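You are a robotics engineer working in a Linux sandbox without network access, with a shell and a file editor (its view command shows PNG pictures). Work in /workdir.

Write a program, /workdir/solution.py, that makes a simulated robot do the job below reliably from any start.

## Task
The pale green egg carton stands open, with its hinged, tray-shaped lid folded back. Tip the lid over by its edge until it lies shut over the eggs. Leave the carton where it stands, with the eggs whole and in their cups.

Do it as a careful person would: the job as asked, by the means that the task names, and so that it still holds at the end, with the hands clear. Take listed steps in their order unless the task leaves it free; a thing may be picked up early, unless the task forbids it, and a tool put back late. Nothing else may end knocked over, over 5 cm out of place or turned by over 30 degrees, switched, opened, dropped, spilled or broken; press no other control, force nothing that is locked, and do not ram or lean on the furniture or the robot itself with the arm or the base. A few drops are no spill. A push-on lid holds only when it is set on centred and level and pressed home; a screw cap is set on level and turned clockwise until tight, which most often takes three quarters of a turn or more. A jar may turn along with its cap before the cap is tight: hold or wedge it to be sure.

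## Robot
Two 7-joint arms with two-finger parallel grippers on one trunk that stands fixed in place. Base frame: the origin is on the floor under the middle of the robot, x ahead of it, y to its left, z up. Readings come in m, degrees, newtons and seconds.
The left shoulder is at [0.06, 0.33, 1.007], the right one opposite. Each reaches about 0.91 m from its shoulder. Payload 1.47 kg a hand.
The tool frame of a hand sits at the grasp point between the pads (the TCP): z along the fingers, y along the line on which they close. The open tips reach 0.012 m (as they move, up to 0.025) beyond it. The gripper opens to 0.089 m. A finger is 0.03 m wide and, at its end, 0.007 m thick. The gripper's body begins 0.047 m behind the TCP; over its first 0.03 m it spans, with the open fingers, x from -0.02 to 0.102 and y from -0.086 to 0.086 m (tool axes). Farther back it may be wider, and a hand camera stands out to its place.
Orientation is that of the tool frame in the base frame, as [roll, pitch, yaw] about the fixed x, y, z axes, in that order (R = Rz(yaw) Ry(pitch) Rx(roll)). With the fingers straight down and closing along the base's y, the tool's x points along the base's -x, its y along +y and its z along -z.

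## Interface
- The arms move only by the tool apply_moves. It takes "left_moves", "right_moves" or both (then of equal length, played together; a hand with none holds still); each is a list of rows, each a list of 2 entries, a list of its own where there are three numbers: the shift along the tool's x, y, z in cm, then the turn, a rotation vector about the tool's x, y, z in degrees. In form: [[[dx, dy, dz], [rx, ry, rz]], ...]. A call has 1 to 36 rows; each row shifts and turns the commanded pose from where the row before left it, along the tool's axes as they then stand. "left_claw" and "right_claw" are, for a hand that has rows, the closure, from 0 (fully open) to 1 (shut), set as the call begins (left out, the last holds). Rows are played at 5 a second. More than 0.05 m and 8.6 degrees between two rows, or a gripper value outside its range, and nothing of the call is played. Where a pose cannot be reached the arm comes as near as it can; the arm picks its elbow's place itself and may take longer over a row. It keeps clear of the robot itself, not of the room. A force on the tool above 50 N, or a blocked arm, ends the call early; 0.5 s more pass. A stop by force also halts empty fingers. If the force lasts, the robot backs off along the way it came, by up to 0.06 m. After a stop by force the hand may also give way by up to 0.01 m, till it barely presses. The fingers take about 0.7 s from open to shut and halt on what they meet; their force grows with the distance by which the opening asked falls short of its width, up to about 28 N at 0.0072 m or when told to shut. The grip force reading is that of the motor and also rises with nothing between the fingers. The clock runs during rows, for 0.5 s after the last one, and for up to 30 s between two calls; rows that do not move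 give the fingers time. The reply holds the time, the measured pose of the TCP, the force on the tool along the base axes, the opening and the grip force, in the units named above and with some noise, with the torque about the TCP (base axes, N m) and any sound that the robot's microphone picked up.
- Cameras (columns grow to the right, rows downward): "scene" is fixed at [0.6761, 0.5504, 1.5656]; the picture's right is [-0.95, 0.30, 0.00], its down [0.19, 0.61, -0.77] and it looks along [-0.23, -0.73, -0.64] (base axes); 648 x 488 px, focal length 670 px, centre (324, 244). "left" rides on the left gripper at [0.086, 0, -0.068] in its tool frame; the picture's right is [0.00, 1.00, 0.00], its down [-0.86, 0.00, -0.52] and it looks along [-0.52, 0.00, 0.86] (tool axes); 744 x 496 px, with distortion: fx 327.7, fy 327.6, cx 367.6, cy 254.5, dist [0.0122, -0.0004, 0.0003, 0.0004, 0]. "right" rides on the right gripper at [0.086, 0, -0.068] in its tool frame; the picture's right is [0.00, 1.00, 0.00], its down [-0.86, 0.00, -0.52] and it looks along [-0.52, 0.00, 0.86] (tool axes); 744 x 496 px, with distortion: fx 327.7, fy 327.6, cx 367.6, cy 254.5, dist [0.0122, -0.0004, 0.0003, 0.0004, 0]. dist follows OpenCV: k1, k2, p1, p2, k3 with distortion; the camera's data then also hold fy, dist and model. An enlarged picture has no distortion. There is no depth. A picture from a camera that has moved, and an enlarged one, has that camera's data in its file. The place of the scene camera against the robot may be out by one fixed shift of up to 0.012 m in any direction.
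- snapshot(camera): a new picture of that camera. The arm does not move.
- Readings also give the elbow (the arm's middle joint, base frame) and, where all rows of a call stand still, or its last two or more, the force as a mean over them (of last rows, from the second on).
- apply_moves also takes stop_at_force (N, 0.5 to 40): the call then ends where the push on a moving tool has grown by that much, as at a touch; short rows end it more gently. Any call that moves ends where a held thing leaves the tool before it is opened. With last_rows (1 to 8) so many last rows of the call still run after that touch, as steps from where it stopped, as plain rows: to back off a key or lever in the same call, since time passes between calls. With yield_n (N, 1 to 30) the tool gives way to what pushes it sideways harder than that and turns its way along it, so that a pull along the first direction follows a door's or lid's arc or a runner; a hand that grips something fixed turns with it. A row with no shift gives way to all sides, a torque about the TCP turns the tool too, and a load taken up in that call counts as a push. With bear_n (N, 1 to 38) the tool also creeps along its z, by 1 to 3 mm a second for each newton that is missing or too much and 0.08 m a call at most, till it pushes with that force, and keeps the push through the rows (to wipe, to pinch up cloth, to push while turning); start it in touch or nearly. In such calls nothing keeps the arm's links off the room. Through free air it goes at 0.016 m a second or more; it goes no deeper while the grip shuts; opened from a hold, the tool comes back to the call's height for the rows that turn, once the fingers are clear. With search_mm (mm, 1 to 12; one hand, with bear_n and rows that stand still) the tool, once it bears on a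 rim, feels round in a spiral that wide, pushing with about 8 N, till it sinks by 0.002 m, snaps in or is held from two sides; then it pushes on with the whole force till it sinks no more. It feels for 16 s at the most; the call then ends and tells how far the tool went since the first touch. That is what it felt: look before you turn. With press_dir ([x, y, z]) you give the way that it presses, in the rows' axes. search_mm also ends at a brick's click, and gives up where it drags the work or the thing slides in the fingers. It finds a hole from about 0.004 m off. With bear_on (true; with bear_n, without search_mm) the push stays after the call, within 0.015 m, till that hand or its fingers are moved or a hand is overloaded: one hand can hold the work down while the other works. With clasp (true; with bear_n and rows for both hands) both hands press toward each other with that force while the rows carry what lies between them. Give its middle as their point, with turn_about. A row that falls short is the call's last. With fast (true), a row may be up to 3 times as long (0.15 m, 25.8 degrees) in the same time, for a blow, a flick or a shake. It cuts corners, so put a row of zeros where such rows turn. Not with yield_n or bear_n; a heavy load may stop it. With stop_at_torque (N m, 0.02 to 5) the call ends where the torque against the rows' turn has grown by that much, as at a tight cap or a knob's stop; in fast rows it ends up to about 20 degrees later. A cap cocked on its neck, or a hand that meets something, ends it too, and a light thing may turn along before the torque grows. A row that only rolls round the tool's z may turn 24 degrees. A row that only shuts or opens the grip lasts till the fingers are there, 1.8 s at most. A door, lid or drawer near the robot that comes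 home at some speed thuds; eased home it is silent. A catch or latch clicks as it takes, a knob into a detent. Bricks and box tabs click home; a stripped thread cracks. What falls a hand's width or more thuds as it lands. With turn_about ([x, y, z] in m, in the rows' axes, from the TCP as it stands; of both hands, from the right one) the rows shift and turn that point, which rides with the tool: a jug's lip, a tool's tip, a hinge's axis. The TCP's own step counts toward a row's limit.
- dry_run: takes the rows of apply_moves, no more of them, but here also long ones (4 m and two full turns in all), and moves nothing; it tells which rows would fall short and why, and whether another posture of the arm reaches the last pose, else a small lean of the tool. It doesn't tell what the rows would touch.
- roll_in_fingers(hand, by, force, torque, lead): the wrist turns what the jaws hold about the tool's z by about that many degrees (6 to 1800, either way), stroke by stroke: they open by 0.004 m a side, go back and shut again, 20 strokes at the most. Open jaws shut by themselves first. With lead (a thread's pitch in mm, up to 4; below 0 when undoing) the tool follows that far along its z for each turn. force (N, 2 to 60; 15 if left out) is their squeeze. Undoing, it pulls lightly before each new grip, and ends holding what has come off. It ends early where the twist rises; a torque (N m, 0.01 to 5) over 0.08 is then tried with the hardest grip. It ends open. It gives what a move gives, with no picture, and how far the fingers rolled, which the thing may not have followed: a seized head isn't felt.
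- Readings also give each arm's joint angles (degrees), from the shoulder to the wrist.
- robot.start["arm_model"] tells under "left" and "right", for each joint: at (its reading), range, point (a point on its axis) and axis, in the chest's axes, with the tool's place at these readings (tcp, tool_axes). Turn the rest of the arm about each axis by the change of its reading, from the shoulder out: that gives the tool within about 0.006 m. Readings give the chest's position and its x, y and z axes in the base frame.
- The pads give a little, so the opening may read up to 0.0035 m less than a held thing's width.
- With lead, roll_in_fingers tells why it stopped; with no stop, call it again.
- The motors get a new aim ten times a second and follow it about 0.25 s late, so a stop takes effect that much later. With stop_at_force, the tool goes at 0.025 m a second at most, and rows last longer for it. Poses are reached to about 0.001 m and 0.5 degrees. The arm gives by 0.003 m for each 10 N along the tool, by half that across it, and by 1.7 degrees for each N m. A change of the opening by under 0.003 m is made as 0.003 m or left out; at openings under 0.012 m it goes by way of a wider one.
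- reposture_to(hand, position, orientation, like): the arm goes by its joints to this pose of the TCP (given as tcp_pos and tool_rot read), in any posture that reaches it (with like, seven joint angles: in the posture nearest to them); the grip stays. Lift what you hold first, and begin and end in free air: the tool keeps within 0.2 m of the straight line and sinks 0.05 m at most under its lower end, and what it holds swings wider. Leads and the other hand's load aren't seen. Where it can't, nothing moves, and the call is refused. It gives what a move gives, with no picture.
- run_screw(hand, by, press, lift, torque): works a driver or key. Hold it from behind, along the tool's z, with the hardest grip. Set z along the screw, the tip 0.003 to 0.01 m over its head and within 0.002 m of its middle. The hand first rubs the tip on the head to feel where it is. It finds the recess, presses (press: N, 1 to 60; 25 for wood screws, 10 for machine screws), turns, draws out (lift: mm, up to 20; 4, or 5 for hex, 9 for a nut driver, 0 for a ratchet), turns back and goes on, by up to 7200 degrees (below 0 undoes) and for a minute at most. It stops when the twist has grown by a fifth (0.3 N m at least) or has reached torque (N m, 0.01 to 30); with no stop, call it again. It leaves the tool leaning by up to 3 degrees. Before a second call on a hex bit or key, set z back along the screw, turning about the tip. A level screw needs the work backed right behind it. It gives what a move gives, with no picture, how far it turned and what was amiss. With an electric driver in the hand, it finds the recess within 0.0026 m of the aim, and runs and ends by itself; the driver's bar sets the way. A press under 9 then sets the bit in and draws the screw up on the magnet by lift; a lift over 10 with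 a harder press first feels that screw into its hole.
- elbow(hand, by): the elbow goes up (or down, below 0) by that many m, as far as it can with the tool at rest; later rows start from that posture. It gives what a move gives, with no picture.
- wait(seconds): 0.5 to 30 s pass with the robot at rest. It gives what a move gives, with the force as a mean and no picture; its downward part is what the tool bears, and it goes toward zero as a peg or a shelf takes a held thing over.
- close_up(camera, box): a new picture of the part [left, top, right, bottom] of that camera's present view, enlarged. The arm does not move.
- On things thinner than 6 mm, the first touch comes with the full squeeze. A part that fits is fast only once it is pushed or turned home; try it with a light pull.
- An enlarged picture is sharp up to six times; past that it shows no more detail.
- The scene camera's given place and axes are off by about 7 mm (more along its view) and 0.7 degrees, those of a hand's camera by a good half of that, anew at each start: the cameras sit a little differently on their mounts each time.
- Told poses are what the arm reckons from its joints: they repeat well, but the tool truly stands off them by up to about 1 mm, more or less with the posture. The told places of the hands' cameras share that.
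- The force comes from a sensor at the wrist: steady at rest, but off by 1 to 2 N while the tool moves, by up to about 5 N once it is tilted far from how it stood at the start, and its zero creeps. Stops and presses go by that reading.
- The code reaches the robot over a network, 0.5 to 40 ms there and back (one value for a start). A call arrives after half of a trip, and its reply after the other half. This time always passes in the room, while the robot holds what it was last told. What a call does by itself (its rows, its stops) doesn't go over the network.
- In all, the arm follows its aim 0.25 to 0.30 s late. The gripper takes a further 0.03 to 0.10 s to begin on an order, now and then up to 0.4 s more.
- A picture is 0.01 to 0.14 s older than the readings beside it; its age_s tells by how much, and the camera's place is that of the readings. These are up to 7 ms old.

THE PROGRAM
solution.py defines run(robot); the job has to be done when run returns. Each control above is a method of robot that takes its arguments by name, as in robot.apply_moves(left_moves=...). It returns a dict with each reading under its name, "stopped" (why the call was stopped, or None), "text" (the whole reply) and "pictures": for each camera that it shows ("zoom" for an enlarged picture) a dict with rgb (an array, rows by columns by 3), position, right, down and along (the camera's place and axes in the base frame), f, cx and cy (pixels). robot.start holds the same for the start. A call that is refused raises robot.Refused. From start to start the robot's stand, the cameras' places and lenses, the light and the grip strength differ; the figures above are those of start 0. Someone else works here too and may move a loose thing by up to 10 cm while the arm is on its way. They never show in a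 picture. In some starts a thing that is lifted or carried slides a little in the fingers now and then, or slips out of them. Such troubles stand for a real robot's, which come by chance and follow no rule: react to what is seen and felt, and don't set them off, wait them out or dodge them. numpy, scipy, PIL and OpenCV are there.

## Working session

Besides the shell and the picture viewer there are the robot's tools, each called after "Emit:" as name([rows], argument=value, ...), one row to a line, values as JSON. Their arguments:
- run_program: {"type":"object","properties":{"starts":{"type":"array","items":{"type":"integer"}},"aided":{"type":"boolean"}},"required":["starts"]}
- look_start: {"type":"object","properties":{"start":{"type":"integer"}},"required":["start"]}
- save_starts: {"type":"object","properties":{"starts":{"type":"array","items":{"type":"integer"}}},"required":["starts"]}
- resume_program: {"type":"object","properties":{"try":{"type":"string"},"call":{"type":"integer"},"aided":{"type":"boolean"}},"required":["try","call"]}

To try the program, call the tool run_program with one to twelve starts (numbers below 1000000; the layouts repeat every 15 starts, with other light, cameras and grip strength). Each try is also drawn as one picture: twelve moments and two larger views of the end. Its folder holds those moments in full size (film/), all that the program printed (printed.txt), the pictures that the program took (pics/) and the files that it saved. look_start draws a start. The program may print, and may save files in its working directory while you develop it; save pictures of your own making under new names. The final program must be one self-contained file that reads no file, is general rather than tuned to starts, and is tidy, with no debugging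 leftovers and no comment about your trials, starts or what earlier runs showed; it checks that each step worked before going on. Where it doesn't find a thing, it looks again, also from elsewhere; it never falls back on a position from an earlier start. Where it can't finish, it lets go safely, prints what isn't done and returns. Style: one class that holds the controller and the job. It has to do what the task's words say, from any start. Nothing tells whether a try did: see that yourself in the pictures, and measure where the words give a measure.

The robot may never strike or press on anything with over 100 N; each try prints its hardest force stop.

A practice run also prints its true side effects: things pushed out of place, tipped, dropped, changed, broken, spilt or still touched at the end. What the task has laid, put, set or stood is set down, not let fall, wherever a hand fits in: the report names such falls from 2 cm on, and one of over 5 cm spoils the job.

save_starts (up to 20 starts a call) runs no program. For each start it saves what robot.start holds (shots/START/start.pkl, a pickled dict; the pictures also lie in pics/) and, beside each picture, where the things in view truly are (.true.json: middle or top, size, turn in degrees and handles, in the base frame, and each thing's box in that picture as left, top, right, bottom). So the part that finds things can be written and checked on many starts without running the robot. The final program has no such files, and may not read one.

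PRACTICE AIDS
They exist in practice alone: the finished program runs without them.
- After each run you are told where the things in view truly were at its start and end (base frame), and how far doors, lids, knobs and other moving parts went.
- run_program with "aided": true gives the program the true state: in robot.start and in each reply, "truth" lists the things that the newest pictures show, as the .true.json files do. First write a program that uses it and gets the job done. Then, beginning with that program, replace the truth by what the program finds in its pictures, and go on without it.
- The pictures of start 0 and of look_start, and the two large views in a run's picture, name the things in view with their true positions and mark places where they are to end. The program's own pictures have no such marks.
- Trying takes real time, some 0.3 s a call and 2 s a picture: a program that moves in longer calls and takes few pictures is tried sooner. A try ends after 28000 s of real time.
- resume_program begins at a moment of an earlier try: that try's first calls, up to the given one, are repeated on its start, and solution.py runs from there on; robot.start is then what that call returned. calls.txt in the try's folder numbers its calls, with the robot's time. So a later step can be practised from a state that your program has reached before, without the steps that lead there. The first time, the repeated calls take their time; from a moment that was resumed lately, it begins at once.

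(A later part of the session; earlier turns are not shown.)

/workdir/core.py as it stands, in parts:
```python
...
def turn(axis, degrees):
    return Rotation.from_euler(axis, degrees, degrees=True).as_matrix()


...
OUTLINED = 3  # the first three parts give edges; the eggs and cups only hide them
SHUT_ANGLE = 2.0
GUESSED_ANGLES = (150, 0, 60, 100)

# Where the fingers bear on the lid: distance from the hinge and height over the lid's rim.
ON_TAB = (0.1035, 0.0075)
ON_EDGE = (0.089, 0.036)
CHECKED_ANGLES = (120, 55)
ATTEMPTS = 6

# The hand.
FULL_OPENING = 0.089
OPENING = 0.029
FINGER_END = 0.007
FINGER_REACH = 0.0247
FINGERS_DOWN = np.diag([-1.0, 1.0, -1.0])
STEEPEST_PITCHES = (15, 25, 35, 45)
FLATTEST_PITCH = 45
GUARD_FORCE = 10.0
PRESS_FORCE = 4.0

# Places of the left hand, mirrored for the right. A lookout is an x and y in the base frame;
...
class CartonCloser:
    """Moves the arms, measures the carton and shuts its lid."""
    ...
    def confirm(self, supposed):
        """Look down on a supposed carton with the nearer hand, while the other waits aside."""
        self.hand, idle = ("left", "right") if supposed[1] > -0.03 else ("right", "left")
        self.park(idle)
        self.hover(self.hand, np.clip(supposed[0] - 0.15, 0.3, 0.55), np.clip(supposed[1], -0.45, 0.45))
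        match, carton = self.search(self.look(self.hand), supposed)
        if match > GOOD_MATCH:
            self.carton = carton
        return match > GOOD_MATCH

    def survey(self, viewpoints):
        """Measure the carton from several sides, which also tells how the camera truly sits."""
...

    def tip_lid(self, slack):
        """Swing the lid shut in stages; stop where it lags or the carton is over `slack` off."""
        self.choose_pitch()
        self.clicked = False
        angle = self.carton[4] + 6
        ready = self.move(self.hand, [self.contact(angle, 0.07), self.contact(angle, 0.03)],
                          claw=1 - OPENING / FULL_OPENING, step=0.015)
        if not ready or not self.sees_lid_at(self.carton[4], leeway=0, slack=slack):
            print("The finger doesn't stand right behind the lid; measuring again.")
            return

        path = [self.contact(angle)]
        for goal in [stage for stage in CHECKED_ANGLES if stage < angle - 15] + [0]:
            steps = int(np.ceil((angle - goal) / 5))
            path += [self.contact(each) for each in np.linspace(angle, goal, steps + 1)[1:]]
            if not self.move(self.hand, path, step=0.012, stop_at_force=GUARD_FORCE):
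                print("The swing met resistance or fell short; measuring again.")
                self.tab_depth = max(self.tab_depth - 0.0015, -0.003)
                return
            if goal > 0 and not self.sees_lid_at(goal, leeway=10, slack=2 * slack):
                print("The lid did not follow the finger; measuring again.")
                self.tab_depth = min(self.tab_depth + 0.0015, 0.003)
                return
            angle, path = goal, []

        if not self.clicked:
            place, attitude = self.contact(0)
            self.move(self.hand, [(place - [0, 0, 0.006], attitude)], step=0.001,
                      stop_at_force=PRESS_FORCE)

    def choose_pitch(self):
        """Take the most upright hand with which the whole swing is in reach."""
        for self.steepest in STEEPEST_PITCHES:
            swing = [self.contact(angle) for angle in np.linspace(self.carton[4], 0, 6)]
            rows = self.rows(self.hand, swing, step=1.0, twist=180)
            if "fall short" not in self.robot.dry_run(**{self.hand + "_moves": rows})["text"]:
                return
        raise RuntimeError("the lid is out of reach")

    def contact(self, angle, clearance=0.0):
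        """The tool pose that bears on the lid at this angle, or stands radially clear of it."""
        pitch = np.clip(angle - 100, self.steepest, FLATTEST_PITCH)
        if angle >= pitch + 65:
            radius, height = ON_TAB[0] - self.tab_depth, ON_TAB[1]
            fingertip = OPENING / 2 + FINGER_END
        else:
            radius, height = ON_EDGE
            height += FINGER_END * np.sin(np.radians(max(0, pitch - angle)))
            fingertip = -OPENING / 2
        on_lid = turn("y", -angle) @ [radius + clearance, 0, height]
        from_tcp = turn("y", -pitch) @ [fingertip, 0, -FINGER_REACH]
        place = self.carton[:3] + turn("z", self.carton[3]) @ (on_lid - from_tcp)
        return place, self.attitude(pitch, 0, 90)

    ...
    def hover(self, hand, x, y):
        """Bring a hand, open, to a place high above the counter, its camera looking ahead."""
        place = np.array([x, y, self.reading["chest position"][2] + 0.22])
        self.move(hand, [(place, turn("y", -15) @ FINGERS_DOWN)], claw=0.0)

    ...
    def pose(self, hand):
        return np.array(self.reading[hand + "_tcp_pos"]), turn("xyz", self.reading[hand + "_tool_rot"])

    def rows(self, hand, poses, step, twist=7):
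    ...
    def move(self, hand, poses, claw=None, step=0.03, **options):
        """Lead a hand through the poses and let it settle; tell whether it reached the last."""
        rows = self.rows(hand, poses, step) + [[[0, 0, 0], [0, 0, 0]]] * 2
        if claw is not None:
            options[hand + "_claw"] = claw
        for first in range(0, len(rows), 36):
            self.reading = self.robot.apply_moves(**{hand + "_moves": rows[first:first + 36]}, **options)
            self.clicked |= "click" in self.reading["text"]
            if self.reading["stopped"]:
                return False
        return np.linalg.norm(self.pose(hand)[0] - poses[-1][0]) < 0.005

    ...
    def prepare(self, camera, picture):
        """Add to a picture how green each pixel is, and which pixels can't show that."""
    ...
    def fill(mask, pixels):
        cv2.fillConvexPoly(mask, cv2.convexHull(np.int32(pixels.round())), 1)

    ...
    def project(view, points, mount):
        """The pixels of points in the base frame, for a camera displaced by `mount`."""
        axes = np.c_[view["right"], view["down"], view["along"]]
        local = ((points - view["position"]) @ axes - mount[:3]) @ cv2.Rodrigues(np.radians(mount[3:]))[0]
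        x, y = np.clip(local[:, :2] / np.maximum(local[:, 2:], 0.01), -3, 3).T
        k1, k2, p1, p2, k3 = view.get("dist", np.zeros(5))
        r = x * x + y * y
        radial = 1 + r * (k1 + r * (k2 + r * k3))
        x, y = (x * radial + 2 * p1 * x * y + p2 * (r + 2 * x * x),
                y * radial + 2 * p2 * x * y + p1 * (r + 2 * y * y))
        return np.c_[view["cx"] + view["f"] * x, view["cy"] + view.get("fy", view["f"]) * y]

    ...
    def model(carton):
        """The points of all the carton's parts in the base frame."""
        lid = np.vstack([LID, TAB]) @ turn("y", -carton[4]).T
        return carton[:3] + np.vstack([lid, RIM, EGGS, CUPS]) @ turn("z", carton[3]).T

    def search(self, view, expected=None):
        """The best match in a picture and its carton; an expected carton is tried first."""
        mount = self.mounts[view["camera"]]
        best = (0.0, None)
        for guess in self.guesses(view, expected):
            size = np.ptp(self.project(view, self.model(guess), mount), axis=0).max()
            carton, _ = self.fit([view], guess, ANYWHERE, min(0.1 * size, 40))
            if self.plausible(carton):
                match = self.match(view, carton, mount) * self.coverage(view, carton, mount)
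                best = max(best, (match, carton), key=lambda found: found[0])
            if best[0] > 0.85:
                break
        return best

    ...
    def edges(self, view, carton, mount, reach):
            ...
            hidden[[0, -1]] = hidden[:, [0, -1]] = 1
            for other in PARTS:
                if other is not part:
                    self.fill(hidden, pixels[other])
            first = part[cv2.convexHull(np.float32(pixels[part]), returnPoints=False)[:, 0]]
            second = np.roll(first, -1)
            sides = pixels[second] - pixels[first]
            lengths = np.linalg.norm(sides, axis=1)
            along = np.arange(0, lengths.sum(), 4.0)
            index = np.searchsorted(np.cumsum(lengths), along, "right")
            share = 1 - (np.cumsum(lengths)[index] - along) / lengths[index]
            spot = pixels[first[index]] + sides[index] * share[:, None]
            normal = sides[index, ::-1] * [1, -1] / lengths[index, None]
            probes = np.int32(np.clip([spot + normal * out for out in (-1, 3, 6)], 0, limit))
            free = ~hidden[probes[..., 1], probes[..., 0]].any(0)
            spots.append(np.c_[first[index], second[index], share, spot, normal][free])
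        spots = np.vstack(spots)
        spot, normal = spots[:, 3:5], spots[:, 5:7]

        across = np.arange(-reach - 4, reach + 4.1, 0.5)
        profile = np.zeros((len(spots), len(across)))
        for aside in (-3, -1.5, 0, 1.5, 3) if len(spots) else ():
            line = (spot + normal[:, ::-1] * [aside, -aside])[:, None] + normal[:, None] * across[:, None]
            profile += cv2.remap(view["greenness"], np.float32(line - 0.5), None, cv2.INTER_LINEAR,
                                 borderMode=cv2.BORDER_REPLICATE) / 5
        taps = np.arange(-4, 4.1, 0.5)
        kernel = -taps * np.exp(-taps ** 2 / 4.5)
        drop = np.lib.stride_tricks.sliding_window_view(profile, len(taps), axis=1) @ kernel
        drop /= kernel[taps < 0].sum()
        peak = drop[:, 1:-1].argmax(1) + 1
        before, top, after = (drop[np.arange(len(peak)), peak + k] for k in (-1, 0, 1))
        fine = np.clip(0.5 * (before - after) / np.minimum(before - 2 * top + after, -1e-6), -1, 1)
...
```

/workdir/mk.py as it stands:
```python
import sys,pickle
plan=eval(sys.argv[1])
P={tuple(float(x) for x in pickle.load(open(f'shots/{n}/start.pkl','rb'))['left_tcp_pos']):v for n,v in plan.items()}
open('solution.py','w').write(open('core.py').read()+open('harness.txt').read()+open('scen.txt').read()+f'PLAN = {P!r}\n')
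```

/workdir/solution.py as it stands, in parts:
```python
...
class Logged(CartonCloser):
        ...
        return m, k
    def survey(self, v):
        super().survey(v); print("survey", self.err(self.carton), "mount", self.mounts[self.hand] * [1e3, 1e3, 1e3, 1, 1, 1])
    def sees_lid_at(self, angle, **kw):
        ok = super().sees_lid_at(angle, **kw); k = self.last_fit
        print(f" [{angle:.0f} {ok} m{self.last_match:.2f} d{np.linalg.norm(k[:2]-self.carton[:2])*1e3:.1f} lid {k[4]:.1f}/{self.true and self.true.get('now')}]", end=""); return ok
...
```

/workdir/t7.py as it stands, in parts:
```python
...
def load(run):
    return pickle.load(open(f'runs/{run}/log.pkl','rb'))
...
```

```bash
cd /workdir && python3 - <<'EOF'
s=open('core.py').read()
def rep(a,b):
    global s
    assert s.count(a)==1,(s.count(a),a); s=s.replace(a,b)
rep("""SHUT_ANGLE = 2.0
GUESSED_ANGLES = (150, 0, 60, 100)

# Where the fingers bear on the lid: distance from the hinge and height over the lid's rim.
ON_TAB = (0.1035, 0.0075)
ON_EDGE = (0.089, 0.036)
CHECKED_ANGLES = (120, 55)
ATTEMPTS = 6

# The hand.
FULL_OPENING = 0.089
OPENING = 0.029
FINGER_END = 0.007
FINGER_REACH = 0.0247
FINGERS_DOWN = np.diag([-1.0, 1.0, -1.0])
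STEEPEST_PITCHES = (15, 25, 35, 45)
FLATTEST_PITCH = 45
GUARD_FORCE = 10.0
PRESS_FORCE = 4.0
""","""
# Lid angles: those a search starts from, those at which the swing is checked, and a shut lid's.
GUESSED_ANGLES = (150, 0, 60, 100)
CHECKED_ANGLES = (120, 55)
SHUT_ANGLE = 3.0

# Where the fingers bear on the lid: distance from the hinge and height over the lid's rim.
ON_TAB = (0.1035, 0.0075)
ON_EDGE = (0.089, 0.036)

# The hand: sizes in metres, pitches in degrees from upright, forces in newtons.
FULL_OPENING = 0.089
OPENING = 0.029
FINGER_END = 0.007
FINGER_REACH = 0.0247
FINGERS_DOWN = np.diag([-1.0, 1.0, -1.0])
STEEPEST_PITCHES = (15, 25, 35, 45)
FLATTEST_PITCH = 45
GUARD_FORCE = 10.0
PRESS_FORCE = 4.0
ATTEMPTS = 6
""")
rep("""        self.hover(self.hand, np.clip(supposed[0] - 0.15, 0.3, 0.55), np.clip(supposed[1], -0.45, 0.45))
""","""        self.hover(self.hand, *np.clip(supposed[:2] - [0.15, 0], [0.3, -0.45], [0.55, 0.45]))
""")
rep("""        self.choose_pitch()
        self.clicked = False
        angle = self.carton[4] + 6
""","""        angle = self.carton[4] + 6  # the finger comes in just behind the lid
        self.choose_pitch(angle)
        self.clicked = False
""")
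rep("""    def choose_pitch(self):
        \"\"\"Take the most upright hand with which the whole swing is in reach.\"\"\"
        for self.steepest in STEEPEST_PITCHES:
            swing = [self.contact(angle) for angle in np.linspace(self.carton[4], 0, 6)]
            rows = self.rows(self.hand, swing, step=1.0, twist=180)
""","""    def choose_pitch(self, angle):
        \"\"\"Take the most upright hand with which the whole swing from this angle is in reach.\"\"\"
        for pitch in STEEPEST_PITCHES:
            self.steepest = pitch
            swing = [self.contact(each) for each in np.linspace(angle, 0, 6)]
            rows = self.rows(self.hand, [self.contact(angle, 0.07)] + swing, step=1.0, twist=180)
""")
rep("""        if angle >= pitch + 65:
            radius""","""        if angle >= pitch + 65:  # the back of the leading finger lifts the tab
            radius""")
rep("""        else:
            radius, height = ON_EDGE
""","""        else:  # the pad of the trailing finger follows the outer edge down
            radius, height = ON_EDGE
""")
rep("""        if not self.clicked:
""","""        if not self.clicked:  # the catch has not taken, so press the edge home lightly
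""")
rep("""            along = np.arange(0, lengths.sum(), 4.0)
            index = np.searchsorted(np.cumsum(lengths), along, "right")
            share = 1 - (np.cumsum(lengths)[index] - along) / lengths[index]
""","""            corners = np.cumsum(lengths)
            along = np.arange(0, corners[-1] - 1, 4.0)
            index = np.searchsorted(corners, along, "right")
            share = 1 - (corners[index] - along) / lengths[index]
""")
rep("""        local = ((points - view["position"]) @ axes - mount[:3]) @ cv2.Rodrigues(np.radians(mount[3:]))[0]
""","""        tilt = cv2.Rodrigues(np.radians(mount[3:]))[0]
        local = ((points - view["position"]) @ axes - mount[:3]) @ tilt
""")
rep("""            line = (spot + normal[:, ::-1] * [aside, -aside])[:, None] + normal[:, None] * across[:, None]
""","""            middle = spot + normal[:, ::-1] * [aside, -aside]
            line = middle[:, None] + normal[:, None] * across[:, None]
""")
rep("""        return np.array(self.reading[hand + "_tcp_pos"]), turn("xyz", self.reading[hand + "_tool_rot"])
""","""        place = np.array(self.reading[hand + "_tcp_pos"])
        return place, turn("xyz", self.reading[hand + "_tool_rot"])
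""")
rep("""            self.reading = self.robot.apply_moves(**{hand + "_moves": rows[first:first + 36]}, **options)
""","""            options[hand + "_moves"] = rows[first:first + 36]
            self.reading = self.robot.apply_moves(**options)
""")
open('core.py','w').write(s)

h=open('scen.txt').read()
h=h.replace("    def tip_lid(self, slack):",'''    def search(self, view, expected=None):
        if self.name == "blind" and len(self.log) <= self.arg: print("x", end=""); return 0.0, None
        return super().search(view, expected)
    def tip_lid(self, slack):
        if self.name == "again" and not self.once and self.carton[4] < 5: self.name = "done"''')
h=h.replace("    def sees_lid_at(self, angle, **kw):",'''    def survey(self, v):
        super().survey(v)
        if self.name == "again" and self.carton[4] < 3 and self.once: self.carton[4] = 3.5; self.once = False
    def sees_lid_at(self, angle, **kw):''')
open('scen.txt','w').write(h)
EOF
awk 'length>100{print FNR": "length}' core.py
cat > t13.py <<'EOF'
import os; os.environ['OMP_NUM_THREADS']='1'
import pickle,json,types,numpy as np,glob,warnings,cv2
warnings.simplefilter('error')
import core as S
from multiprocessing import Pool
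def f(d):
    st=pickle.load(open(d+'/start.pkl','rb')); c=S.CartonCloser(types.SimpleNamespace(start=st)); rng=np.random.default_rng(int(d[6:])); out=[]
    H=[t for cam in ('scene','left','right') for t in json.load(open(f'{d}/pics/000_{cam}.true.json'))['things'] if t['name']=='egg carton lid'][0]['pivot']
    T=np.r_[H,0,150]
    for cam in ('scene','left','right'):
        exp=T+rng.normal(size=5)*[.2,.2,.2,60,30]
        m,k=c.search(c.prepare(cam,st['pictures'][cam]),exp)
        out.append((d,cam,m,None if k is None else np.linalg.norm(k[:3]-T[:3])))
        p=dict(st['pictures'][cam]); rgb=p['rgb'].copy(); px=c.project(p,c.model(T),np.zeros(6)); mk=np.zeros(rgb.shape[:2],np.uint8); c.fill(mk,px)
        mk=cv2.dilate(mk,np.ones((31,31)))>0; rgb[mk]=np.median(rgb.reshape(-1,3),0); p['rgb']=rgb
        out.append((d,'gone',c.search(c.prepare(cam,p),T)[0],9))
    return out
with Pool(2) as p: R=sum(p.map(f,sorted(glob.glob('shots/*'))),[])
print('max score with the carton painted out',max(r[2] for r in R if r[1]=='gone'))
print('wrong (>5cm) scores',sorted([round(float(r[2]),2) for r in R if r[1]!='gone' and r[3] is not None and r[3]>.05])[-6:])
for cam in ('scene','left','right'): print(cam,'found',sum(r[2]>.3 and r[3]<.1 for r in R if r[1]==cam),'of',sum(r[1]==cam for r in R))
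EOF
python3 t13.py; python3 mk.py "{119:('blind',9),3:('blind',99),9:('again',0)}" && python3 -c "import solution"
```

```text
255: 101
303: 101
368: 101
474: 101
max score with the carton painted out 0.36666666666666664
wrong (>5cm) scores [0.43, 0.45, 0.53, 0.55, 0.58, 0.63]
scene found 34 of 35
left found 25 of 35
right found 25 of 35Exception ignored in: <_io.FileIO name='shots/102/start.pkl' mode='rb' closefd=True>
Traceback (most recent call last):
  File "/workdir/t13.py", line 7, in f
    st=pickle.load(open(d+'/start.pkl','rb')); c=S.CartonCloser(types.SimpleNamespace(start=st)); rng=np.random.default_rng(int(d[6:])); out=[]
ResourceWarning: unclosed file <_io.BufferedReader name='shots/102/start.pkl'>
Exception ignored in: <_io.FileIO name='shots/0/start.pkl' mode='rb' closefd=True>
Traceback (most recent call last):
  File "/workdir/t13.py", line 7, in f
Exception ignored in: <_io.FileIO name='shots/102/pics/000_scene.true.json' mode='rb' closefd=True>
Traceback (most recent call last):
  File "/workdir/t13.py", line 8, in f
    H=[t for cam in ('scene','left','right') for t in json.load(open(f'{d}/pics/000_{cam}.true.json'))['things'] if t['name']=='egg carton lid'][0]['pivot']
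ResourceWarning: unclosed file <_io.TextIOWrapper name='shots/102/pics/000_scene.true.json' mode='r' encoding='UTF-8'>
    st=pickle.load(open(d+'/start.pkl','rb')); c=S.CartonCloser(types.SimpleNamespace(start=st)); rng=np.random.default_rng(int(d[6:])); out=[]
ResourceWarning: unclosed file <_io.BufferedReader name='shots/0/start.pkl'>
Exception ignored in: <_io.FileIO name='shots/102/pics/000_left.true.json' mode='rb' closefd=True>
Traceback (most recent call last):
  File "/workdir/t13.py", line 8, in f
    H=[t for cam in ('scene','left','right') for t in json.load(open(f'{d}/pics/000_{cam}.true.json'))['things'] if t['name']=='egg carton lid'][0]['pivot']
ResourceWarning: unclosed file <_io.TextIOWrapper name='shots/102/pics/000_left.true.json' mode='r' encoding='UTF-8'>
Exception ignored in: <_io.FileIO name='shots/102/pics/000_right.true.json' mode='rb' closefd=True>
Traceback (most recent call last):
  File "/workdir/t13.py", line 8, in f
    H=[t for cam in ('scene','left','right') for t in json.load(open(f'{d}/pics/000_{cam}.true.json'))['things'] if t['name']=='egg carton lid'][0]['pivot']
ResourceWarning: unclosed file <_io.TextIOWrapper name='shots/102/pics/000_right.true.json' mode='r' encoding='UTF-8'>
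Exception ignored in: <_io.FileIO name='shots/0/pics/000_scene.true.json' mode='rb' closefd=True>
Traceback (most recent call last):
  File "/workdir/t13.py", line 8, in f
    H=[t for cam in ('scene','left','right') for t in json.load(open(f'{d}/pics/000_{cam}.true.json'))['things'] if t['name']=='egg carton lid'][0]['pivot']
ResourceWarning: unclosed file <_io.TextIOWrapper name='shots/0/pics/000_scene.true.json' mode='r' encoding='UTF-8'>
Exception ignored in: <_io.FileIO name='shots/0/pics/000_left.true.json' mode='rb' closefd=True>
Traceback (most recent call last):
  File "/workdir/t13.py", line 8, in f
    H=[t for cam in ('scene','left','right') for t in json.load(open(f'{d}/pics/000_{cam}.true.json'))['things'] if t['name']=='egg carton lid'][0]['pivot']
ResourceWarning: unclosed file <_io.TextIOWrapper name='shots/0/pics/000_left.true.json' mode='r' encoding='UTF-8'>
Exception ignored in: <_io.FileIO name='shots/0/pics/000_right.true.json' mode='rb' closefd=True>
Traceback (most recent call last):
  File "/workdir/t13.py", line 8, in f
    H=[t for cam in ('scene','left','right') for t in json.load(open(f'{d}/pics/000_{cam}.true.json'))['things'] if t['name']=='egg carton lid'][0]['pivot']
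ResourceWarning: unclosed file <_io.TextIOWrapper name='shots/0/pics/000_right.true.json' mode='r' encoding='UTF-8'>
Exception ignored in: <_io.FileIO name='shots/103/start.pkl' mode='rb' closefd=True>
Traceback (most recent call last):
  File "/workdir/t13.py", line 7, in f
    st=pickle.load(open(d+'/start.pkl','rb')); c=S.CartonCloser(types.SimpleNamespace(start=st)); rng=np.random.default_rng(int(d[6:])); out=[]
ResourceWarning: unclosed file <_io.BufferedReader name='shots/103/start.pkl'>
Exception ignored in: <_io.FileIO name='shots/103/pics/000_scene.true.json' mode='rb' closefd=True>
Traceback (most recent call last):
  File "/workdir/t13.py", line 8, in f
    H=[t for cam in ('scene','left','right') for t in json.load(open(f'{d}/pics/000_{cam}.true.json'))['things'] if t['name']=='egg carton lid'][0]['pivot']
ResourceWarning: unclosed file <_io.TextIOWrapper name='shots/103/pics/000_scene.true.json' mode='r' encoding='UTF-8'>
Exception ignored in: <_io.FileIO name='shots/103/pics/000_left.true.json' mode='rb' closefd=True>
Traceback (most recent call last):
  File "/workdir/t13.py", line 8, in f
    H=[t for cam in ('scene','left','right') for t in json.load(open(f'{d}/pics/000_{cam}.true.json'))['things'] if t['name']=='egg carton lid'][0]['pivot']
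ResourceWarning: unclosed file <_io.TextIOWrapper name='shots/103/pics/000_left.true.json' mode='r' encoding='UTF-8'>
Exception ignored in: <_io.FileIO name='shots/103/pics/000_right.true.json' mode='rb' closefd=True>
Traceback (most recent call last):
  File "/workdir/t13.py", line 8, in f
    H=[t for cam in ('scene','left','right') for t in json.load(open(f'{d}/pics/000_{cam}.true.json'))['things'] if t['name']=='egg carton lid'][0]['pivot']
ResourceWarning: unclosed file <_io.TextIOWrapper name='shots/103/pics/000_right.true.json' mode='r' encoding='UTF-8'>
Exception ignored in: <_io.FileIO name='shots/104/start.pkl' mode='rb' closefd=True>
Traceback (most recent call last):
  File "/workdir/t13.py", line 7, in f
    st=pickle.load(open(d+'/start.pkl','rb')); c=S.CartonCloser(types.SimpleNamespace(start=st)); rng=np.random.default_rng(int(d[6:])); out=[]
ResourceWarning: unclosed file <_io.BufferedReader name='shots/104/start.pkl'>
Exception ignored in: <_io.FileIO name='shots/104/pics/000_scene.true.json' mode='rb' closefd=True>
Traceback (most recent call last):
  File "/workdir/t13.py", line 8, in f
    H=[t for cam in ('scene','left','right') for t in json.load(open(f'{d}/pics/000_{cam}.true.json'))['things'] if t['name']=='egg carton lid'][0]['pivot']
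ResourceWarning: unclosed file <_io.TextIOWrapper name='shots/104/pics/000_scene.true.json' mode='r' encoding='UTF-8'>
Exception ignored in: <_io.FileIO name='shots/104/pics/000_left.true.json' mode='rb' closefd=True>
Traceback (most recent call last):
  File "/workdir/t13.py", line 8, in f
    H=[t for cam in ('scene','left','right') for t in json.load(open(f'{d}/pics/000_{cam}.true.json'))['things'] if t['name']=='egg carton lid'][0]['pivot']
ResourceWarning: unclosed file <_io.TextIOWrapper name='shots/104/pics/000_left.true.json' mode='r' encoding='UTF-8'>
Exception ignored in: <_io.FileIO name='shots/104/pics/000_right.true.json' mode='rb' closefd=True>
Traceback (most recent call last):
  File "/workdir/t13.py", line 8, in f
    H=[t for cam in ('scene','left','right') for t in json.load(open(f'{d}/pics/000_{cam}.true.json'))['things'] if t['name']=='egg carton lid'][0]['pivot']
ResourceWarning: unclosed file <_io.TextIOWrapper name='shots/104/pics/000_right.true.json' mode='r' encoding='UTF-8'>
Exception ignored in: <_io.FileIO name='shots/105/start.pkl' mode='rb' closefd=True>
Traceback (most recent call last):
  File "/workdir/t13.py", line 7, in f
    st=pickle.load(open(d+'/start.pkl','rb')); c=S.CartonCloser(types.SimpleNamespace(start=st)); rng=np.random.default_rng(int(d[6:])); out=[]
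ResourceWarning: unclosed file <_io.BufferedReader name='shots/105/start.pkl'>
Exception ignored in: <_io.FileIO name='shots/105/pics/000_scene.true.json' mode='rb' closefd=True>
Traceback (most recent call last):
  File "/workdir/t13.py", line 8, in f
    H=[t for cam in ('scene','left','right') for t in json.load(open(f'{d}/pics/000_{cam}.true.json'))['things'] if t['name']=='egg carton lid'][0]['pivot']
ResourceWarning: unclosed file <_io.TextIOWrapper name='shots/105/pics/000_scene.true.json' mode='r' encoding='UTF-8'>
Exception ignored in: <_io.FileIO name='shots/105/pics/000_left.true.json' mode='rb' closefd=True>
Traceback (most recent call last):
  File "/workdir/t13.py", line 8, in f
    H=[t for cam in ('scene','left','right') for t in json.load(open(f'{d}/pics/000_{cam}.true.json'))['things'] if t['name']=='egg carton lid'][0]['pivot']
ResourceWarning: unclosed file <_io.TextIOWrapper name='shots/105/pics/000_left.true.json' mode='r' encoding='UTF-8'>
Exception ignored in: <_io.FileIO name='shots/105/pics/000_right.true.json' mode='rb' closefd=True>
Traceback (most recent call last):
  File "/workdir/t13.py", line 8, in f
    H=[t for cam in ('scene','left','right') for t in json.load(open(f'{d}/pics/000_{cam}.true.json'))['things'] if t['name']=='egg carton lid'][0]['pivot']
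ResourceWarning: unclosed file <_io.TextIOWrapper name='shots/105/pics/000_right.true.json' mode='r' encoding='UTF-8'>
Exception ignored in: <_io.FileIO name='shots/106/start.pkl' mode='rb' closefd=True>
Traceback (most recent call last):
  File "/workdir/t13.py", line 7, in f
    st=pickle.load(open(d+'/start.pkl','rb')); c=S.CartonCloser(types.SimpleNamespace(start=st)); rng=np.random.default_rng(int(d[6:])); out=[]
ResourceWarning: unclosed file <_io.BufferedReader name='shots/106/start.pkl'>
Exception ignored in: <_io.FileIO name='shots/106/pics/000_scene.true.json' mode='rb' closefd=True>
Traceback (most recent call last):
  File "/workdir/t13.py", line 8, in f
    H=[t for cam in ('scene','left','right') for t in json.load(open(f'{d}/pics/000_{cam}.true.json'))['things'] if t['name']=='egg carton lid'][0]['pivot']
ResourceWarning: unclosed file <_io.TextIOWrapper name='shots/106/pics/000_scene.true.json' mode='r' encoding='UTF-8'>
Exception ignored in: <_io.FileIO name='shots/106/pics/000_left.true.json' mode='rb' closefd=True>
Traceback (most recent call last):
  File "/workdir/t13.py", line 8, in f
    H=[t for cam in ('scene','left','right') for t in json.load(open(f'{d}/pics/000_{cam}.true.json'))['things'] if t['name']=='egg carton lid'][0]['pivot']
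ResourceWarning: unclosed file <_io.TextIOWrapper name='shots/106/pics/000_left.true.json' mode='r' encoding='UTF-8'>
Exception ignored in: <_io.FileIO name='shots/106/pics/000_right.true.json' mode='rb' closefd=True>
Traceback (most recent call last):
  File "/workdir/t13.py", line 8, in f
    H=[t for cam in ('scene','left','right') for t in json.load(open(f'{d}/pics/000_{cam}.true.json'))['things'] if t['name']=='egg carton lid'][0]['pivot']
ResourceWarning: unclosed file <_io.TextIOWrapper name='shots/106/pics/000_right.true.json' mode='r' encoding='UTF-8'>
Exception ignored in: <_io.FileIO name='shots/1/start.pkl' mode='rb' closefd=True>
Traceback (most recent call last):
  File "/workdir/t13.py", line 7, in f
    st=pickle.load(open(d+'/start.pkl','rb')); c=S.CartonCloser(types.SimpleNamespace(start=st)); rng=np.random.default_rng(int(d[6:])); out=[]
ResourceWarning: unclosed file <_io.BufferedReader name='shots/1/start.pkl'>
Exception ignored in: <_io.FileIO name='shots/1/pics/000_scene.true.json' mode='rb' closefd=True>
Traceback (most recent call last):
  File "/workdir/t13.py", line 8, in f
    H=[t for cam in ('scene','left','right') for t in json.load(open(f'{d}/pics/000_{cam}.true.json'))['things'] if t['name']=='egg carton lid'][0]['pivot']
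ResourceWarning: unclosed file <_io.TextIOWrapper name='shots/1/pics/000_scene.true.json' mode='r' encoding='UTF-8'>
Exception ignored in: <_io.FileIO name='shots/1/pics/000_left.true.json' mode='rb' closefd=True>
Traceback (most recent call last):
  File "/workdir/t13.py", line 8, in f
    H=[t for cam in ('scene','left','right') for t in json.load(open(f'{d}/pics/000_{cam}.true.json'))['things'] if t['name']=='egg carton lid'][0]['pivot']
ResourceWarning: unclosed file <_io.TextIOWrapper name='shots/1/pics/000_left.true.json' mode='r' encoding='UTF-8'>
Exception ignored in: <_io.FileIO name='shots/1/pics/000_right.true.json' mode='rb' closefd=True>
Traceback (most recent call last):
  File "/workdir/t13.py", line 8, in f
    H=[t for cam in ('scene','left','right') for t in json.load(open(f'{d}/pics/000_{cam}.true.json'))['things'] if t['name']=='egg carton lid'][0]['pivot']
ResourceWarning: unclosed file <_io.TextIOWrapper name='shots/1/pics/000_right.true.json' mode='r' encoding='UTF-8'>
Exception ignored in: <_io.FileIO name='shots/107/start.pkl' mode='rb' closefd=True>
Traceback (most recent call last):
  File "/workdir/t13.py", line 7, in f
    st=pickle.load(open(d+'/start.pkl','rb')); c=S.CartonCloser(types.SimpleNamespace(start=st)); rng=np.random.default_rng(int(d[6:])); out=[]
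ResourceWarning: unclosed file <_io.BufferedReader name='shots/107/start.pkl'>
Exception ignored in: <_io.FileIO name='shots/107/pics/000_scene.true.json' mode='rb' closefd=True>
Traceback (most recent call last):
  File "/workdir/t13.py", line 8, in f
    H=[t for cam in ('scene','left','right') for t in json.load(open(f'{d}/pics/000_{cam}.true.json'))['things'] if t['name']=='egg carton lid'][0]['pivot']
ResourceWarning: unclosed file <_io.TextIOWrapper name='shots/107/pics/000_scene.true.json' mode='r' encoding='UTF-8'>
Exception ignored in: <_io.FileIO name='shots/107/pics/000_left.true.json' mode='rb' closefd=True>
Traceback (most recent call last):
  File "/workdir/t13.py", line 8, in f
    H=[t for cam in ('scene','left','right') for t in json.load(open(f'{d}/pics/000_{cam}.true.json'))['things'] if t['name']=='egg carton lid'][0]['pivot']
ResourceWarning: unclosed file <_io.TextIOWrapper name='shots/107/pics/000_left.true.json' mode='r' encoding='UTF-8'>
Exception ignored in: <_io.FileIO name='shots/107/pics/000_right.true.json' mode='rb' closefd=True>
Traceback (most recent call last):
  File "/workdir/t13.py", line 8, in f
    H=[t for cam in ('scene','left','right') for t in json.load(open(f'{d}/pics/000_{cam}.true.json'))['things'] if t['name']=='egg carton lid'][0]['pivot']
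ResourceWarning: unclosed file <_io.TextIOWrapper name='shots/107/pics/000_right.true.json' mode='r' encoding='UTF-8'>
Exception ignored in: <_io.FileIO name='shots/10/start.pkl' mode='rb' closefd=True>
Traceback (most recent call last):
  File "/workdir/t13.py", line 7, in f
    st=pickle.load(open(d+'/start.pkl','rb')); c=S.CartonCloser(types.SimpleNamespace(start=st)); rng=np.random.default_rng(int(d[6:])); out=[]
ResourceWarning: unclosed file <_io.BufferedReader name='shots/10/start.pkl'>
Exception ignored in: <_io.FileIO name='shots/10/pics/000_scene.true.json' mode='rb' closefd=True>
Traceback (most recent call last):
  File "/workdir/t13.py", line 8, in f
    H=[t for cam in ('scene','left','right') for t in json.load(open(f'{d}/pics/000_{cam}.true.json'))['things'] if t['name']=='egg carton lid'][0]['pivot']
ResourceWarning: unclosed file <_io.TextIOWrapper name='shots/10/pics/000_scene.true.json' mode='r' encoding='UTF-8'>
Exception ignored in: <_io.FileIO name='shots/10/pics/000_left.true.json' mode='rb' closefd=True>
Traceback (most recent call last):
  File "/workdir/t13.py", line 8, in f
    H=[t for cam in ('scene','left','right') for t in json.load(open(f'{d}/pics/000_{cam}.true.json'))['things'] if t['name']=='egg carton lid'][0]['pivot']
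< truncated lines 175-529 >
...load(open(f'{d}/pics/000_{cam}.true.json'))['things'] if t['name']=='egg carton lid'][0]['pivot']
ResourceWarning: unclosed file <_io.TextIOWrapper name='shots/12/pics/000_scene.true.json' mode='r' encoding='UTF-8'>
Exception ignored in: <_io.FileIO name='shots/12/pics/000_left.true.json' mode='rb' closefd=True>
Traceback (most recent call last):
  File "/workdir/t13.py", line 8, in f
    H=[t for cam in ('scene','left','right') for t in json.load(open(f'{d}/pics/000_{cam}.true.json'))['things'] if t['name']=='egg carton lid'][0]['pivot']
ResourceWarning: unclosed file <_io.TextIOWrapper name='shots/12/pics/000_left.true.json' mode='r' encoding='UTF-8'>
Exception ignored in: <_io.FileIO name='shots/12/pics/000_right.true.json' mode='rb' closefd=True>
Traceback (most recent call last):
  File "/workdir/t13.py", line 8, in f
    H=[t for cam in ('scene','left','right') for t in json.load(open(f'{d}/pics/000_{cam}.true.json'))['things'] if t['name']=='egg carton lid'][0]['pivot']
ResourceWarning: unclosed file <_io.TextIOWrapper name='shots/12/pics/000_right.true.json' mode='r' encoding='UTF-8'>
Exception ignored in: <_io.FileIO name='shots/5/start.pkl' mode='rb' closefd=True>
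Traceback (most recent call last):
  File "/workdir/t13.py", line 7, in f
    st=pickle.load(open(d+'/start.pkl','rb')); c=S.CartonCloser(types.SimpleNamespace(start=st)); rng=np.random.default_rng(int(d[6:])); out=[]
ResourceWarning: unclosed file <_io.BufferedReader name='shots/5/start.pkl'>
Exception ignored in: <_io.FileIO name='shots/5/pics/000_scene.true.json' mode='rb' closefd=True>
Traceback (most recent call last):
  File "/workdir/t13.py", line 8, in f
    H=[t for cam in ('scene','left','right') for t in json.load(open(f'{d}/pics/000_{cam}.true.json'))['things'] if t['name']=='egg carton lid'][0]['pivot']
ResourceWarning: unclosed file <_io.TextIOWrapper name='shots/5/pics/000_scene.true.json' mode='r' encoding='UTF-8'>
Exception ignored in: <_io.FileIO name='shots/5/pics/000_left.true.json' mode='rb' closefd=True>
Traceback (most recent call last):
  File "/workdir/t13.py", line 8, in f
    H=[t for cam in ('scene','left','right') for t in json.load(open(f'{d}/pics/000_{cam}.true.json'))['things'] if t['name']=='egg carton lid'][0]['pivot']
ResourceWarning: unclosed file <_io.TextIOWrapper name='shots/5/pics/000_left.true.json' mode='r' encoding='UTF-8'>
Exception ignored in: <_io.FileIO name='shots/5/pics/000_right.true.json' mode='rb' closefd=True>
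Traceback (most recent call last):
  File "/workdir/t13.py", line 8, in f
    H=[t for cam in ('scene','left','right') for t in json.load(open(f'{d}/pics/000_{cam}.true.json'))['things'] if t['name']=='egg carton lid'][0]['pivot']
ResourceWarning: unclosed file <_io.TextIOWrapper name='shots/5/pics/000_right.true.json' mode='r' encoding='UTF-8'>
Exception ignored in: <_io.FileIO name='shots/2/start.pkl' mode='rb' closefd=True>
Traceback (most recent call last):
  File "/workdir/t13.py", line 7, in f
    st=pickle.load(open(d+'/start.pkl','rb')); c=S.CartonCloser(types.SimpleNamespace(start=st)); rng=np.random.default_rng(int(d[6:])); out=[]
ResourceWarning: unclosed file <_io.BufferedReader name='shots/2/start.pkl'>
Exception ignored in: <_io.FileIO name='shots/2/pics/000_scene.true.json' mode='rb' closefd=True>
Traceback (most recent call last):
  File "/workdir/t13.py", line 8, in f
    H=[t for cam in ('scene','left','right') for t in json.load(open(f'{d}/pics/000_{cam}.true.json'))['things'] if t['name']=='egg carton lid'][0]['pivot']
ResourceWarning: unclosed file <_io.TextIOWrapper name='shots/2/pics/000_scene.true.json' mode='r' encoding='UTF-8'>
Exception ignored in: <_io.FileIO name='shots/2/pics/000_left.true.json' mode='rb' closefd=True>
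Traceback (most recent call last):
  File "/workdir/t13.py", line 8, in f
    H=[t for cam in ('scene','left','right') for t in json.load(open(f'{d}/pics/000_{cam}.true.json'))['things'] if t['name']=='egg carton lid'][0]['pivot']
ResourceWarning: unclosed file <_io.TextIOWrapper name='shots/2/pics/000_left.true.json' mode='r' encoding='UTF-8'>
Exception ignored in: <_io.FileIO name='shots/2/pics/000_right.true.json' mode='rb' closefd=True>
Traceback (most recent call last):
  File "/workdir/t13.py", line 8, in f
    H=[t for cam in ('scene','left','right') for t in json.load(open(f'{d}/pics/000_{cam}.true.json'))['things'] if t['name']=='egg carton lid'][0]['pivot']
ResourceWarning: unclosed file <_io.TextIOWrapper name='shots/2/pics/000_right.true.json' mode='r' encoding='UTF-8'>
Exception ignored in: <_io.FileIO name='shots/6/start.pkl' mode='rb' closefd=True>
Traceback (most recent call last):
  File "/workdir/t13.py", line 7, in f
    st=pickle.load(open(d+'/start.pkl','rb')); c=S.CartonCloser(types.SimpleNamespace(start=st)); rng=np.random.default_rng(int(d[6:])); out=[]
ResourceWarning: unclosed file <_io.BufferedReader name='shots/6/start.pkl'>
Exception ignored in: <_io.FileIO name='shots/6/pics/000_scene.true.json' mode='rb' closefd=True>
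Traceback (most recent call last):
  File "/workdir/t13.py", line 8, in f
    H=[t for cam in ('scene','left','right') for t in json.load(open(f'{d}/pics/000_{cam}.true.json'))['things'] if t['name']=='egg carton lid'][0]['pivot']
ResourceWarning: unclosed file <_io.TextIOWrapper name='shots/6/pics/000_scene.true.json' mode='r' encoding='UTF-8'>
Exception ignored in: <_io.FileIO name='shots/6/pics/000_left.true.json' mode='rb' closefd=True>
Traceback (most recent call last):
  File "/workdir/t13.py", line 8, in f
    H=[t for cam in ('scene','left','right') for t in json.load(open(f'{d}/pics/000_{cam}.true.json'))['things'] if t['name']=='egg carton lid'][0]['pivot']
ResourceWarning: unclosed file <_io.TextIOWrapper name='shots/6/pics/000_left.true.json' mode='r' encoding='UTF-8'>
Exception ignored in: <_io.FileIO name='shots/6/pics/000_right.true.json' mode='rb' closefd=True>
Traceback (most recent call last):
  File "/workdir/t13.py", line 8, in f
    H=[t for cam in ('scene','left','right') for t in json.load(open(f'{d}/pics/000_{cam}.true.json'))['things'] if t['name']=='egg carton lid'][0]['pivot']
ResourceWarning: unclosed file <_io.TextIOWrapper name='shots/6/pics/000_right.true.json' mode='r' encoding='UTF-8'>
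Exception ignored in: <_io.FileIO name='shots/3/start.pkl' mode='rb' closefd=True>
Traceback (most recent call last):
  File "/workdir/t13.py", line 7, in f
    st=pickle.load(open(d+'/start.pkl','rb')); c=S.CartonCloser(types.SimpleNamespace(start=st)); rng=np.random.default_rng(int(d[6:])); out=[]
ResourceWarning: unclosed file <_io.BufferedReader name='shots/3/start.pkl'>
Exception ignored in: <_io.FileIO name='shots/3/pics/000_scene.true.json' mode='rb' closefd=True>
Traceback (most recent call last):
  File "/workdir/t13.py", line 8, in f
    H=[t for cam in ('scene','left','right') for t in json.load(open(f'{d}/pics/000_{cam}.true.json'))['things'] if t['name']=='egg carton lid'][0]['pivot']
ResourceWarning: unclosed file <_io.TextIOWrapper name='shots/3/pics/000_scene.true.json' mode='r' encoding='UTF-8'>
Exception ignored in: <_io.FileIO name='shots/3/pics/000_left.true.json' mode='rb' closefd=True>
Traceback (most recent call last):
  File "/workdir/t13.py", line 8, in f
    H=[t for cam in ('scene','left','right') for t in json.load(open(f'{d}/pics/000_{cam}.true.json'))['things'] if t['name']=='egg carton lid'][0]['pivot']
ResourceWarning: unclosed file <_io.TextIOWrapper name='shots/3/pics/000_left.true.json' mode='r' encoding='UTF-8'>
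Exception ignored in: <_io.FileIO name='shots/3/pics/000_right.true.json' mode='rb' closefd=True>
Traceback (most recent call last):
  File "/workdir/t13.py", line 8, in f
    H=[t for cam in ('scene','left','right') for t in json.load(open(f'{d}/pics/000_{cam}.true.json'))['things'] if t['name']=='egg carton lid'][0]['pivot']
ResourceWarning: unclosed file <_io.TextIOWrapper name='shots/3/pics/000_right.true.json' mode='r' encoding='UTF-8'>
Exception ignored in: <_io.FileIO name='shots/4/start.pkl' mode='rb' closefd=True>
Traceback (most recent call last):
  File "/workdir/t13.py", line 7, in f
    st=pickle.load(open(d+'/start.pkl','rb')); c=S.CartonCloser(types.SimpleNamespace(start=st)); rng=np.random.default_rng(int(d[6:])); out=[]
ResourceWarning: unclosed file <_io.BufferedReader name='shots/4/start.pkl'>
Exception ignored in: <_io.FileIO name='shots/4/pics/000_scene.true.json' mode='rb' closefd=True>
Traceback (most recent call last):
  File "/workdir/t13.py", line 8, in f
    H=[t for cam in ('scene','left','right') for t in json.load(open(f'{d}/pics/000_{cam}.true.json'))['things'] if t['name']=='egg carton lid'][0]['pivot']
ResourceWarning: unclosed file <_io.TextIOWrapper name='shots/4/pics/000_scene.true.json' mode='r' encoding='UTF-8'>
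Exception ignored in: <_io.FileIO name='shots/4/pics/000_left.true.json' mode='rb' closefd=True>
Traceback (most recent call last):
  File "/workdir/t13.py", line 8, in f
    H=[t for cam in ('scene','left','right') for t in json.load(open(f'{d}/pics/000_{cam}.true.json'))['things'] if t['name']=='egg carton lid'][0]['pivot']
ResourceWarning: unclosed file <_io.TextIOWrapper name='shots/4/pics/000_left.true.json' mode='r' encoding='UTF-8'>
Exception ignored in: <_io.FileIO name='shots/4/pics/000_right.true.json' mode='rb' closefd=True>
Traceback (most recent call last):
  File "/workdir/t13.py", line 8, in f
    H=[t for cam in ('scene','left','right') for t in json.load(open(f'{d}/pics/000_{cam}.true.json'))['things'] if t['name']=='egg carton lid'][0]['pivot']
ResourceWarning: unclosed file <_io.TextIOWrapper name='shots/4/pics/000_right.true.json' mode='r' encoding='UTF-8'>
Exception ignored in: <_io.FileIO name='shots/7/start.pkl' mode='rb' closefd=True>
Traceback (most recent call last):
  File "/workdir/t13.py", line 7, in f
    st=pickle.load(open(d+'/start.pkl','rb')); c=S.CartonCloser(types.SimpleNamespace(start=st)); rng=np.random.default_rng(int(d[6:])); out=[]
ResourceWarning: unclosed file <_io.BufferedReader name='shots/7/start.pkl'>
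Exception ignored in: <_io.FileIO name='shots/7/pics/000_scene.true.json' mode='rb' closefd=True>
Traceback (most recent call last):
  File "/workdir/t13.py", line 8, in f
    H=[t for cam in ('scene','left','right') for t in json.load(open(f'{d}/pics/000_{cam}.true.json'))['things'] if t['name']=='egg carton lid'][0]['pivot']
ResourceWarning: unclosed file <_io.TextIOWrapper name='shots/7/pics/000_scene.true.json' mode='r' encoding='UTF-8'>
Exception ignored in: <_io.FileIO name='shots/7/pics/000_left.true.json' mode='rb' closefd=True>
Traceback (most recent call last):
  File "/workdir/t13.py", line 8, in f
    H=[t for cam in ('scene','left','right') for t in json.load(open(f'{d}/pics/000_{cam}.true.json'))['things'] if t['name']=='egg carton lid'][0]['pivot']
ResourceWarning: unclosed file <_io.TextIOWrapper name='shots/7/pics/000_left.true.json' mode='r' encoding='UTF-8'>
Exception ignored in: <_io.FileIO name='shots/7/pics/000_right.true.json' mode='rb' closefd=True>
Traceback (most recent call last):
  File "/workdir/t13.py", line 8, in f
    H=[t for cam in ('scene','left','right') for t in json.load(open(f'{d}/pics/000_{cam}.true.json'))['things'] if t['name']=='egg carton lid'][0]['pivot']
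ResourceWarning: unclosed file <_io.TextIOWrapper name='shots/7/pics/000_right.true.json' mode='r' encoding='UTF-8'>
Exception ignored in: <_io.FileIO name='shots/8/start.pkl' mode='rb' closefd=True>
Traceback (most recent call last):
  File "/workdir/t13.py", line 7, in f
    st=pickle.load(open(d+'/start.pkl','rb')); c=S.CartonCloser(types.SimpleNamespace(start=st)); rng=np.random.default_rng(int(d[6:])); out=[]
ResourceWarning: unclosed file <_io.BufferedReader name='shots/8/start.pkl'>
Exception ignored in: <_io.FileIO name='shots/8/pics/000_scene.true.json' mode='rb' closefd=True>
Traceback (most recent call last):
  File "/workdir/t13.py", line 8, in f
    H=[t for cam in ('scene','left','right') for t in json.load(open(f'{d}/pics/000_{cam}.true.json'))['things'] if t['name']=='egg carton lid'][0]['pivot']
ResourceWarning: unclosed file <_io.TextIOWrapper name='shots/8/pics/000_scene.true.json' mode='r' encoding='UTF-8'>
Exception ignored in: <_io.FileIO name='shots/8/pics/000_left.true.json' mode='rb' closefd=True>
Traceback (most recent call last):
  File "/workdir/t13.py", line 8, in f
    H=[t for cam in ('scene','left','right') for t in json.load(open(f'{d}/pics/000_{cam}.true.json'))['things'] if t['name']=='egg carton lid'][0]['pivot']
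ResourceWarning: unclosed file <_io.TextIOWrapper name='shots/8/pics/000_left.true.json' mode='r' encoding='UTF-8'>
Exception ignored in: <_io.FileIO name='shots/8/pics/000_right.true.json' mode='rb' closefd=True>
Traceback (most recent call last):
  File "/workdir/t13.py", line 8, in f
    H=[t for cam in ('scene','left','right') for t in json.load(open(f'{d}/pics/000_{cam}.true.json'))['things'] if t['name']=='egg carton lid'][0]['pivot']
ResourceWarning: unclosed file <_io.TextIOWrapper name='shots/8/pics/000_right.true.json' mode='r' encoding='UTF-8'>
Exception ignored in: <_io.FileIO name='shots/9/start.pkl' mode='rb' closefd=True>
Traceback (most recent call last):
  File "/workdir/t13.py", line 7, in f
    st=pickle.load(open(d+'/start.pkl','rb')); c=S.CartonCloser(types.SimpleNamespace(start=st)); rng=np.random.default_rng(int(d[6:])); out=[]
ResourceWarning: unclosed file <_io.BufferedReader name='shots/9/start.pkl'>
Exception ignored in: <_io.FileIO name='shots/9/pics/000_scene.true.json' mode='rb' closefd=True>
Traceback (most recent call last):
  File "/workdir/t13.py", line 8, in f
    H=[t for cam in ('scene','left','right') for t in json.load(open(f'{d}/pics/000_{cam}.true.json'))['things'] if t['name']=='egg carton lid'][0]['pivot']
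ResourceWarning: unclosed file <_io.TextIOWrapper name='shots/9/pics/000_scene.true.json' mode='r' encoding='UTF-8'>
Exception ignored in: <_io.FileIO name='shots/9/pics/000_left.true.json' mode='rb' closefd=True>
Traceback (most recent call last):
  File "/workdir/t13.py", line 8, in f
    H=[t for cam in ('scene','left','right') for t in json.load(open(f'{d}/pics/000_{cam}.true.json'))['things'] if t['name']=='egg carton lid'][0]['pivot']
ResourceWarning: unclosed file <_io.TextIOWrapper name='shots/9/pics/000_left.true.json' mode='r' encoding='UTF-8'>
Exception ignored in: <_io.FileIO name='shots/9/pics/000_right.true.json' mode='rb' closefd=True>
Traceback (most recent call last):
  File "/workdir/t13.py", line 8, in f
    H=[t for cam in ('scene','left','right') for t in json.load(open(f'{d}/pics/000_{cam}.true.json'))['things'] if t['name']=='egg carton lid'][0]['pivot']
ResourceWarning: unclosed file <_io.TextIOWrapper name='shots/9/pics/000_right.true.json' mode='r' encoding='UTF-8'>
```

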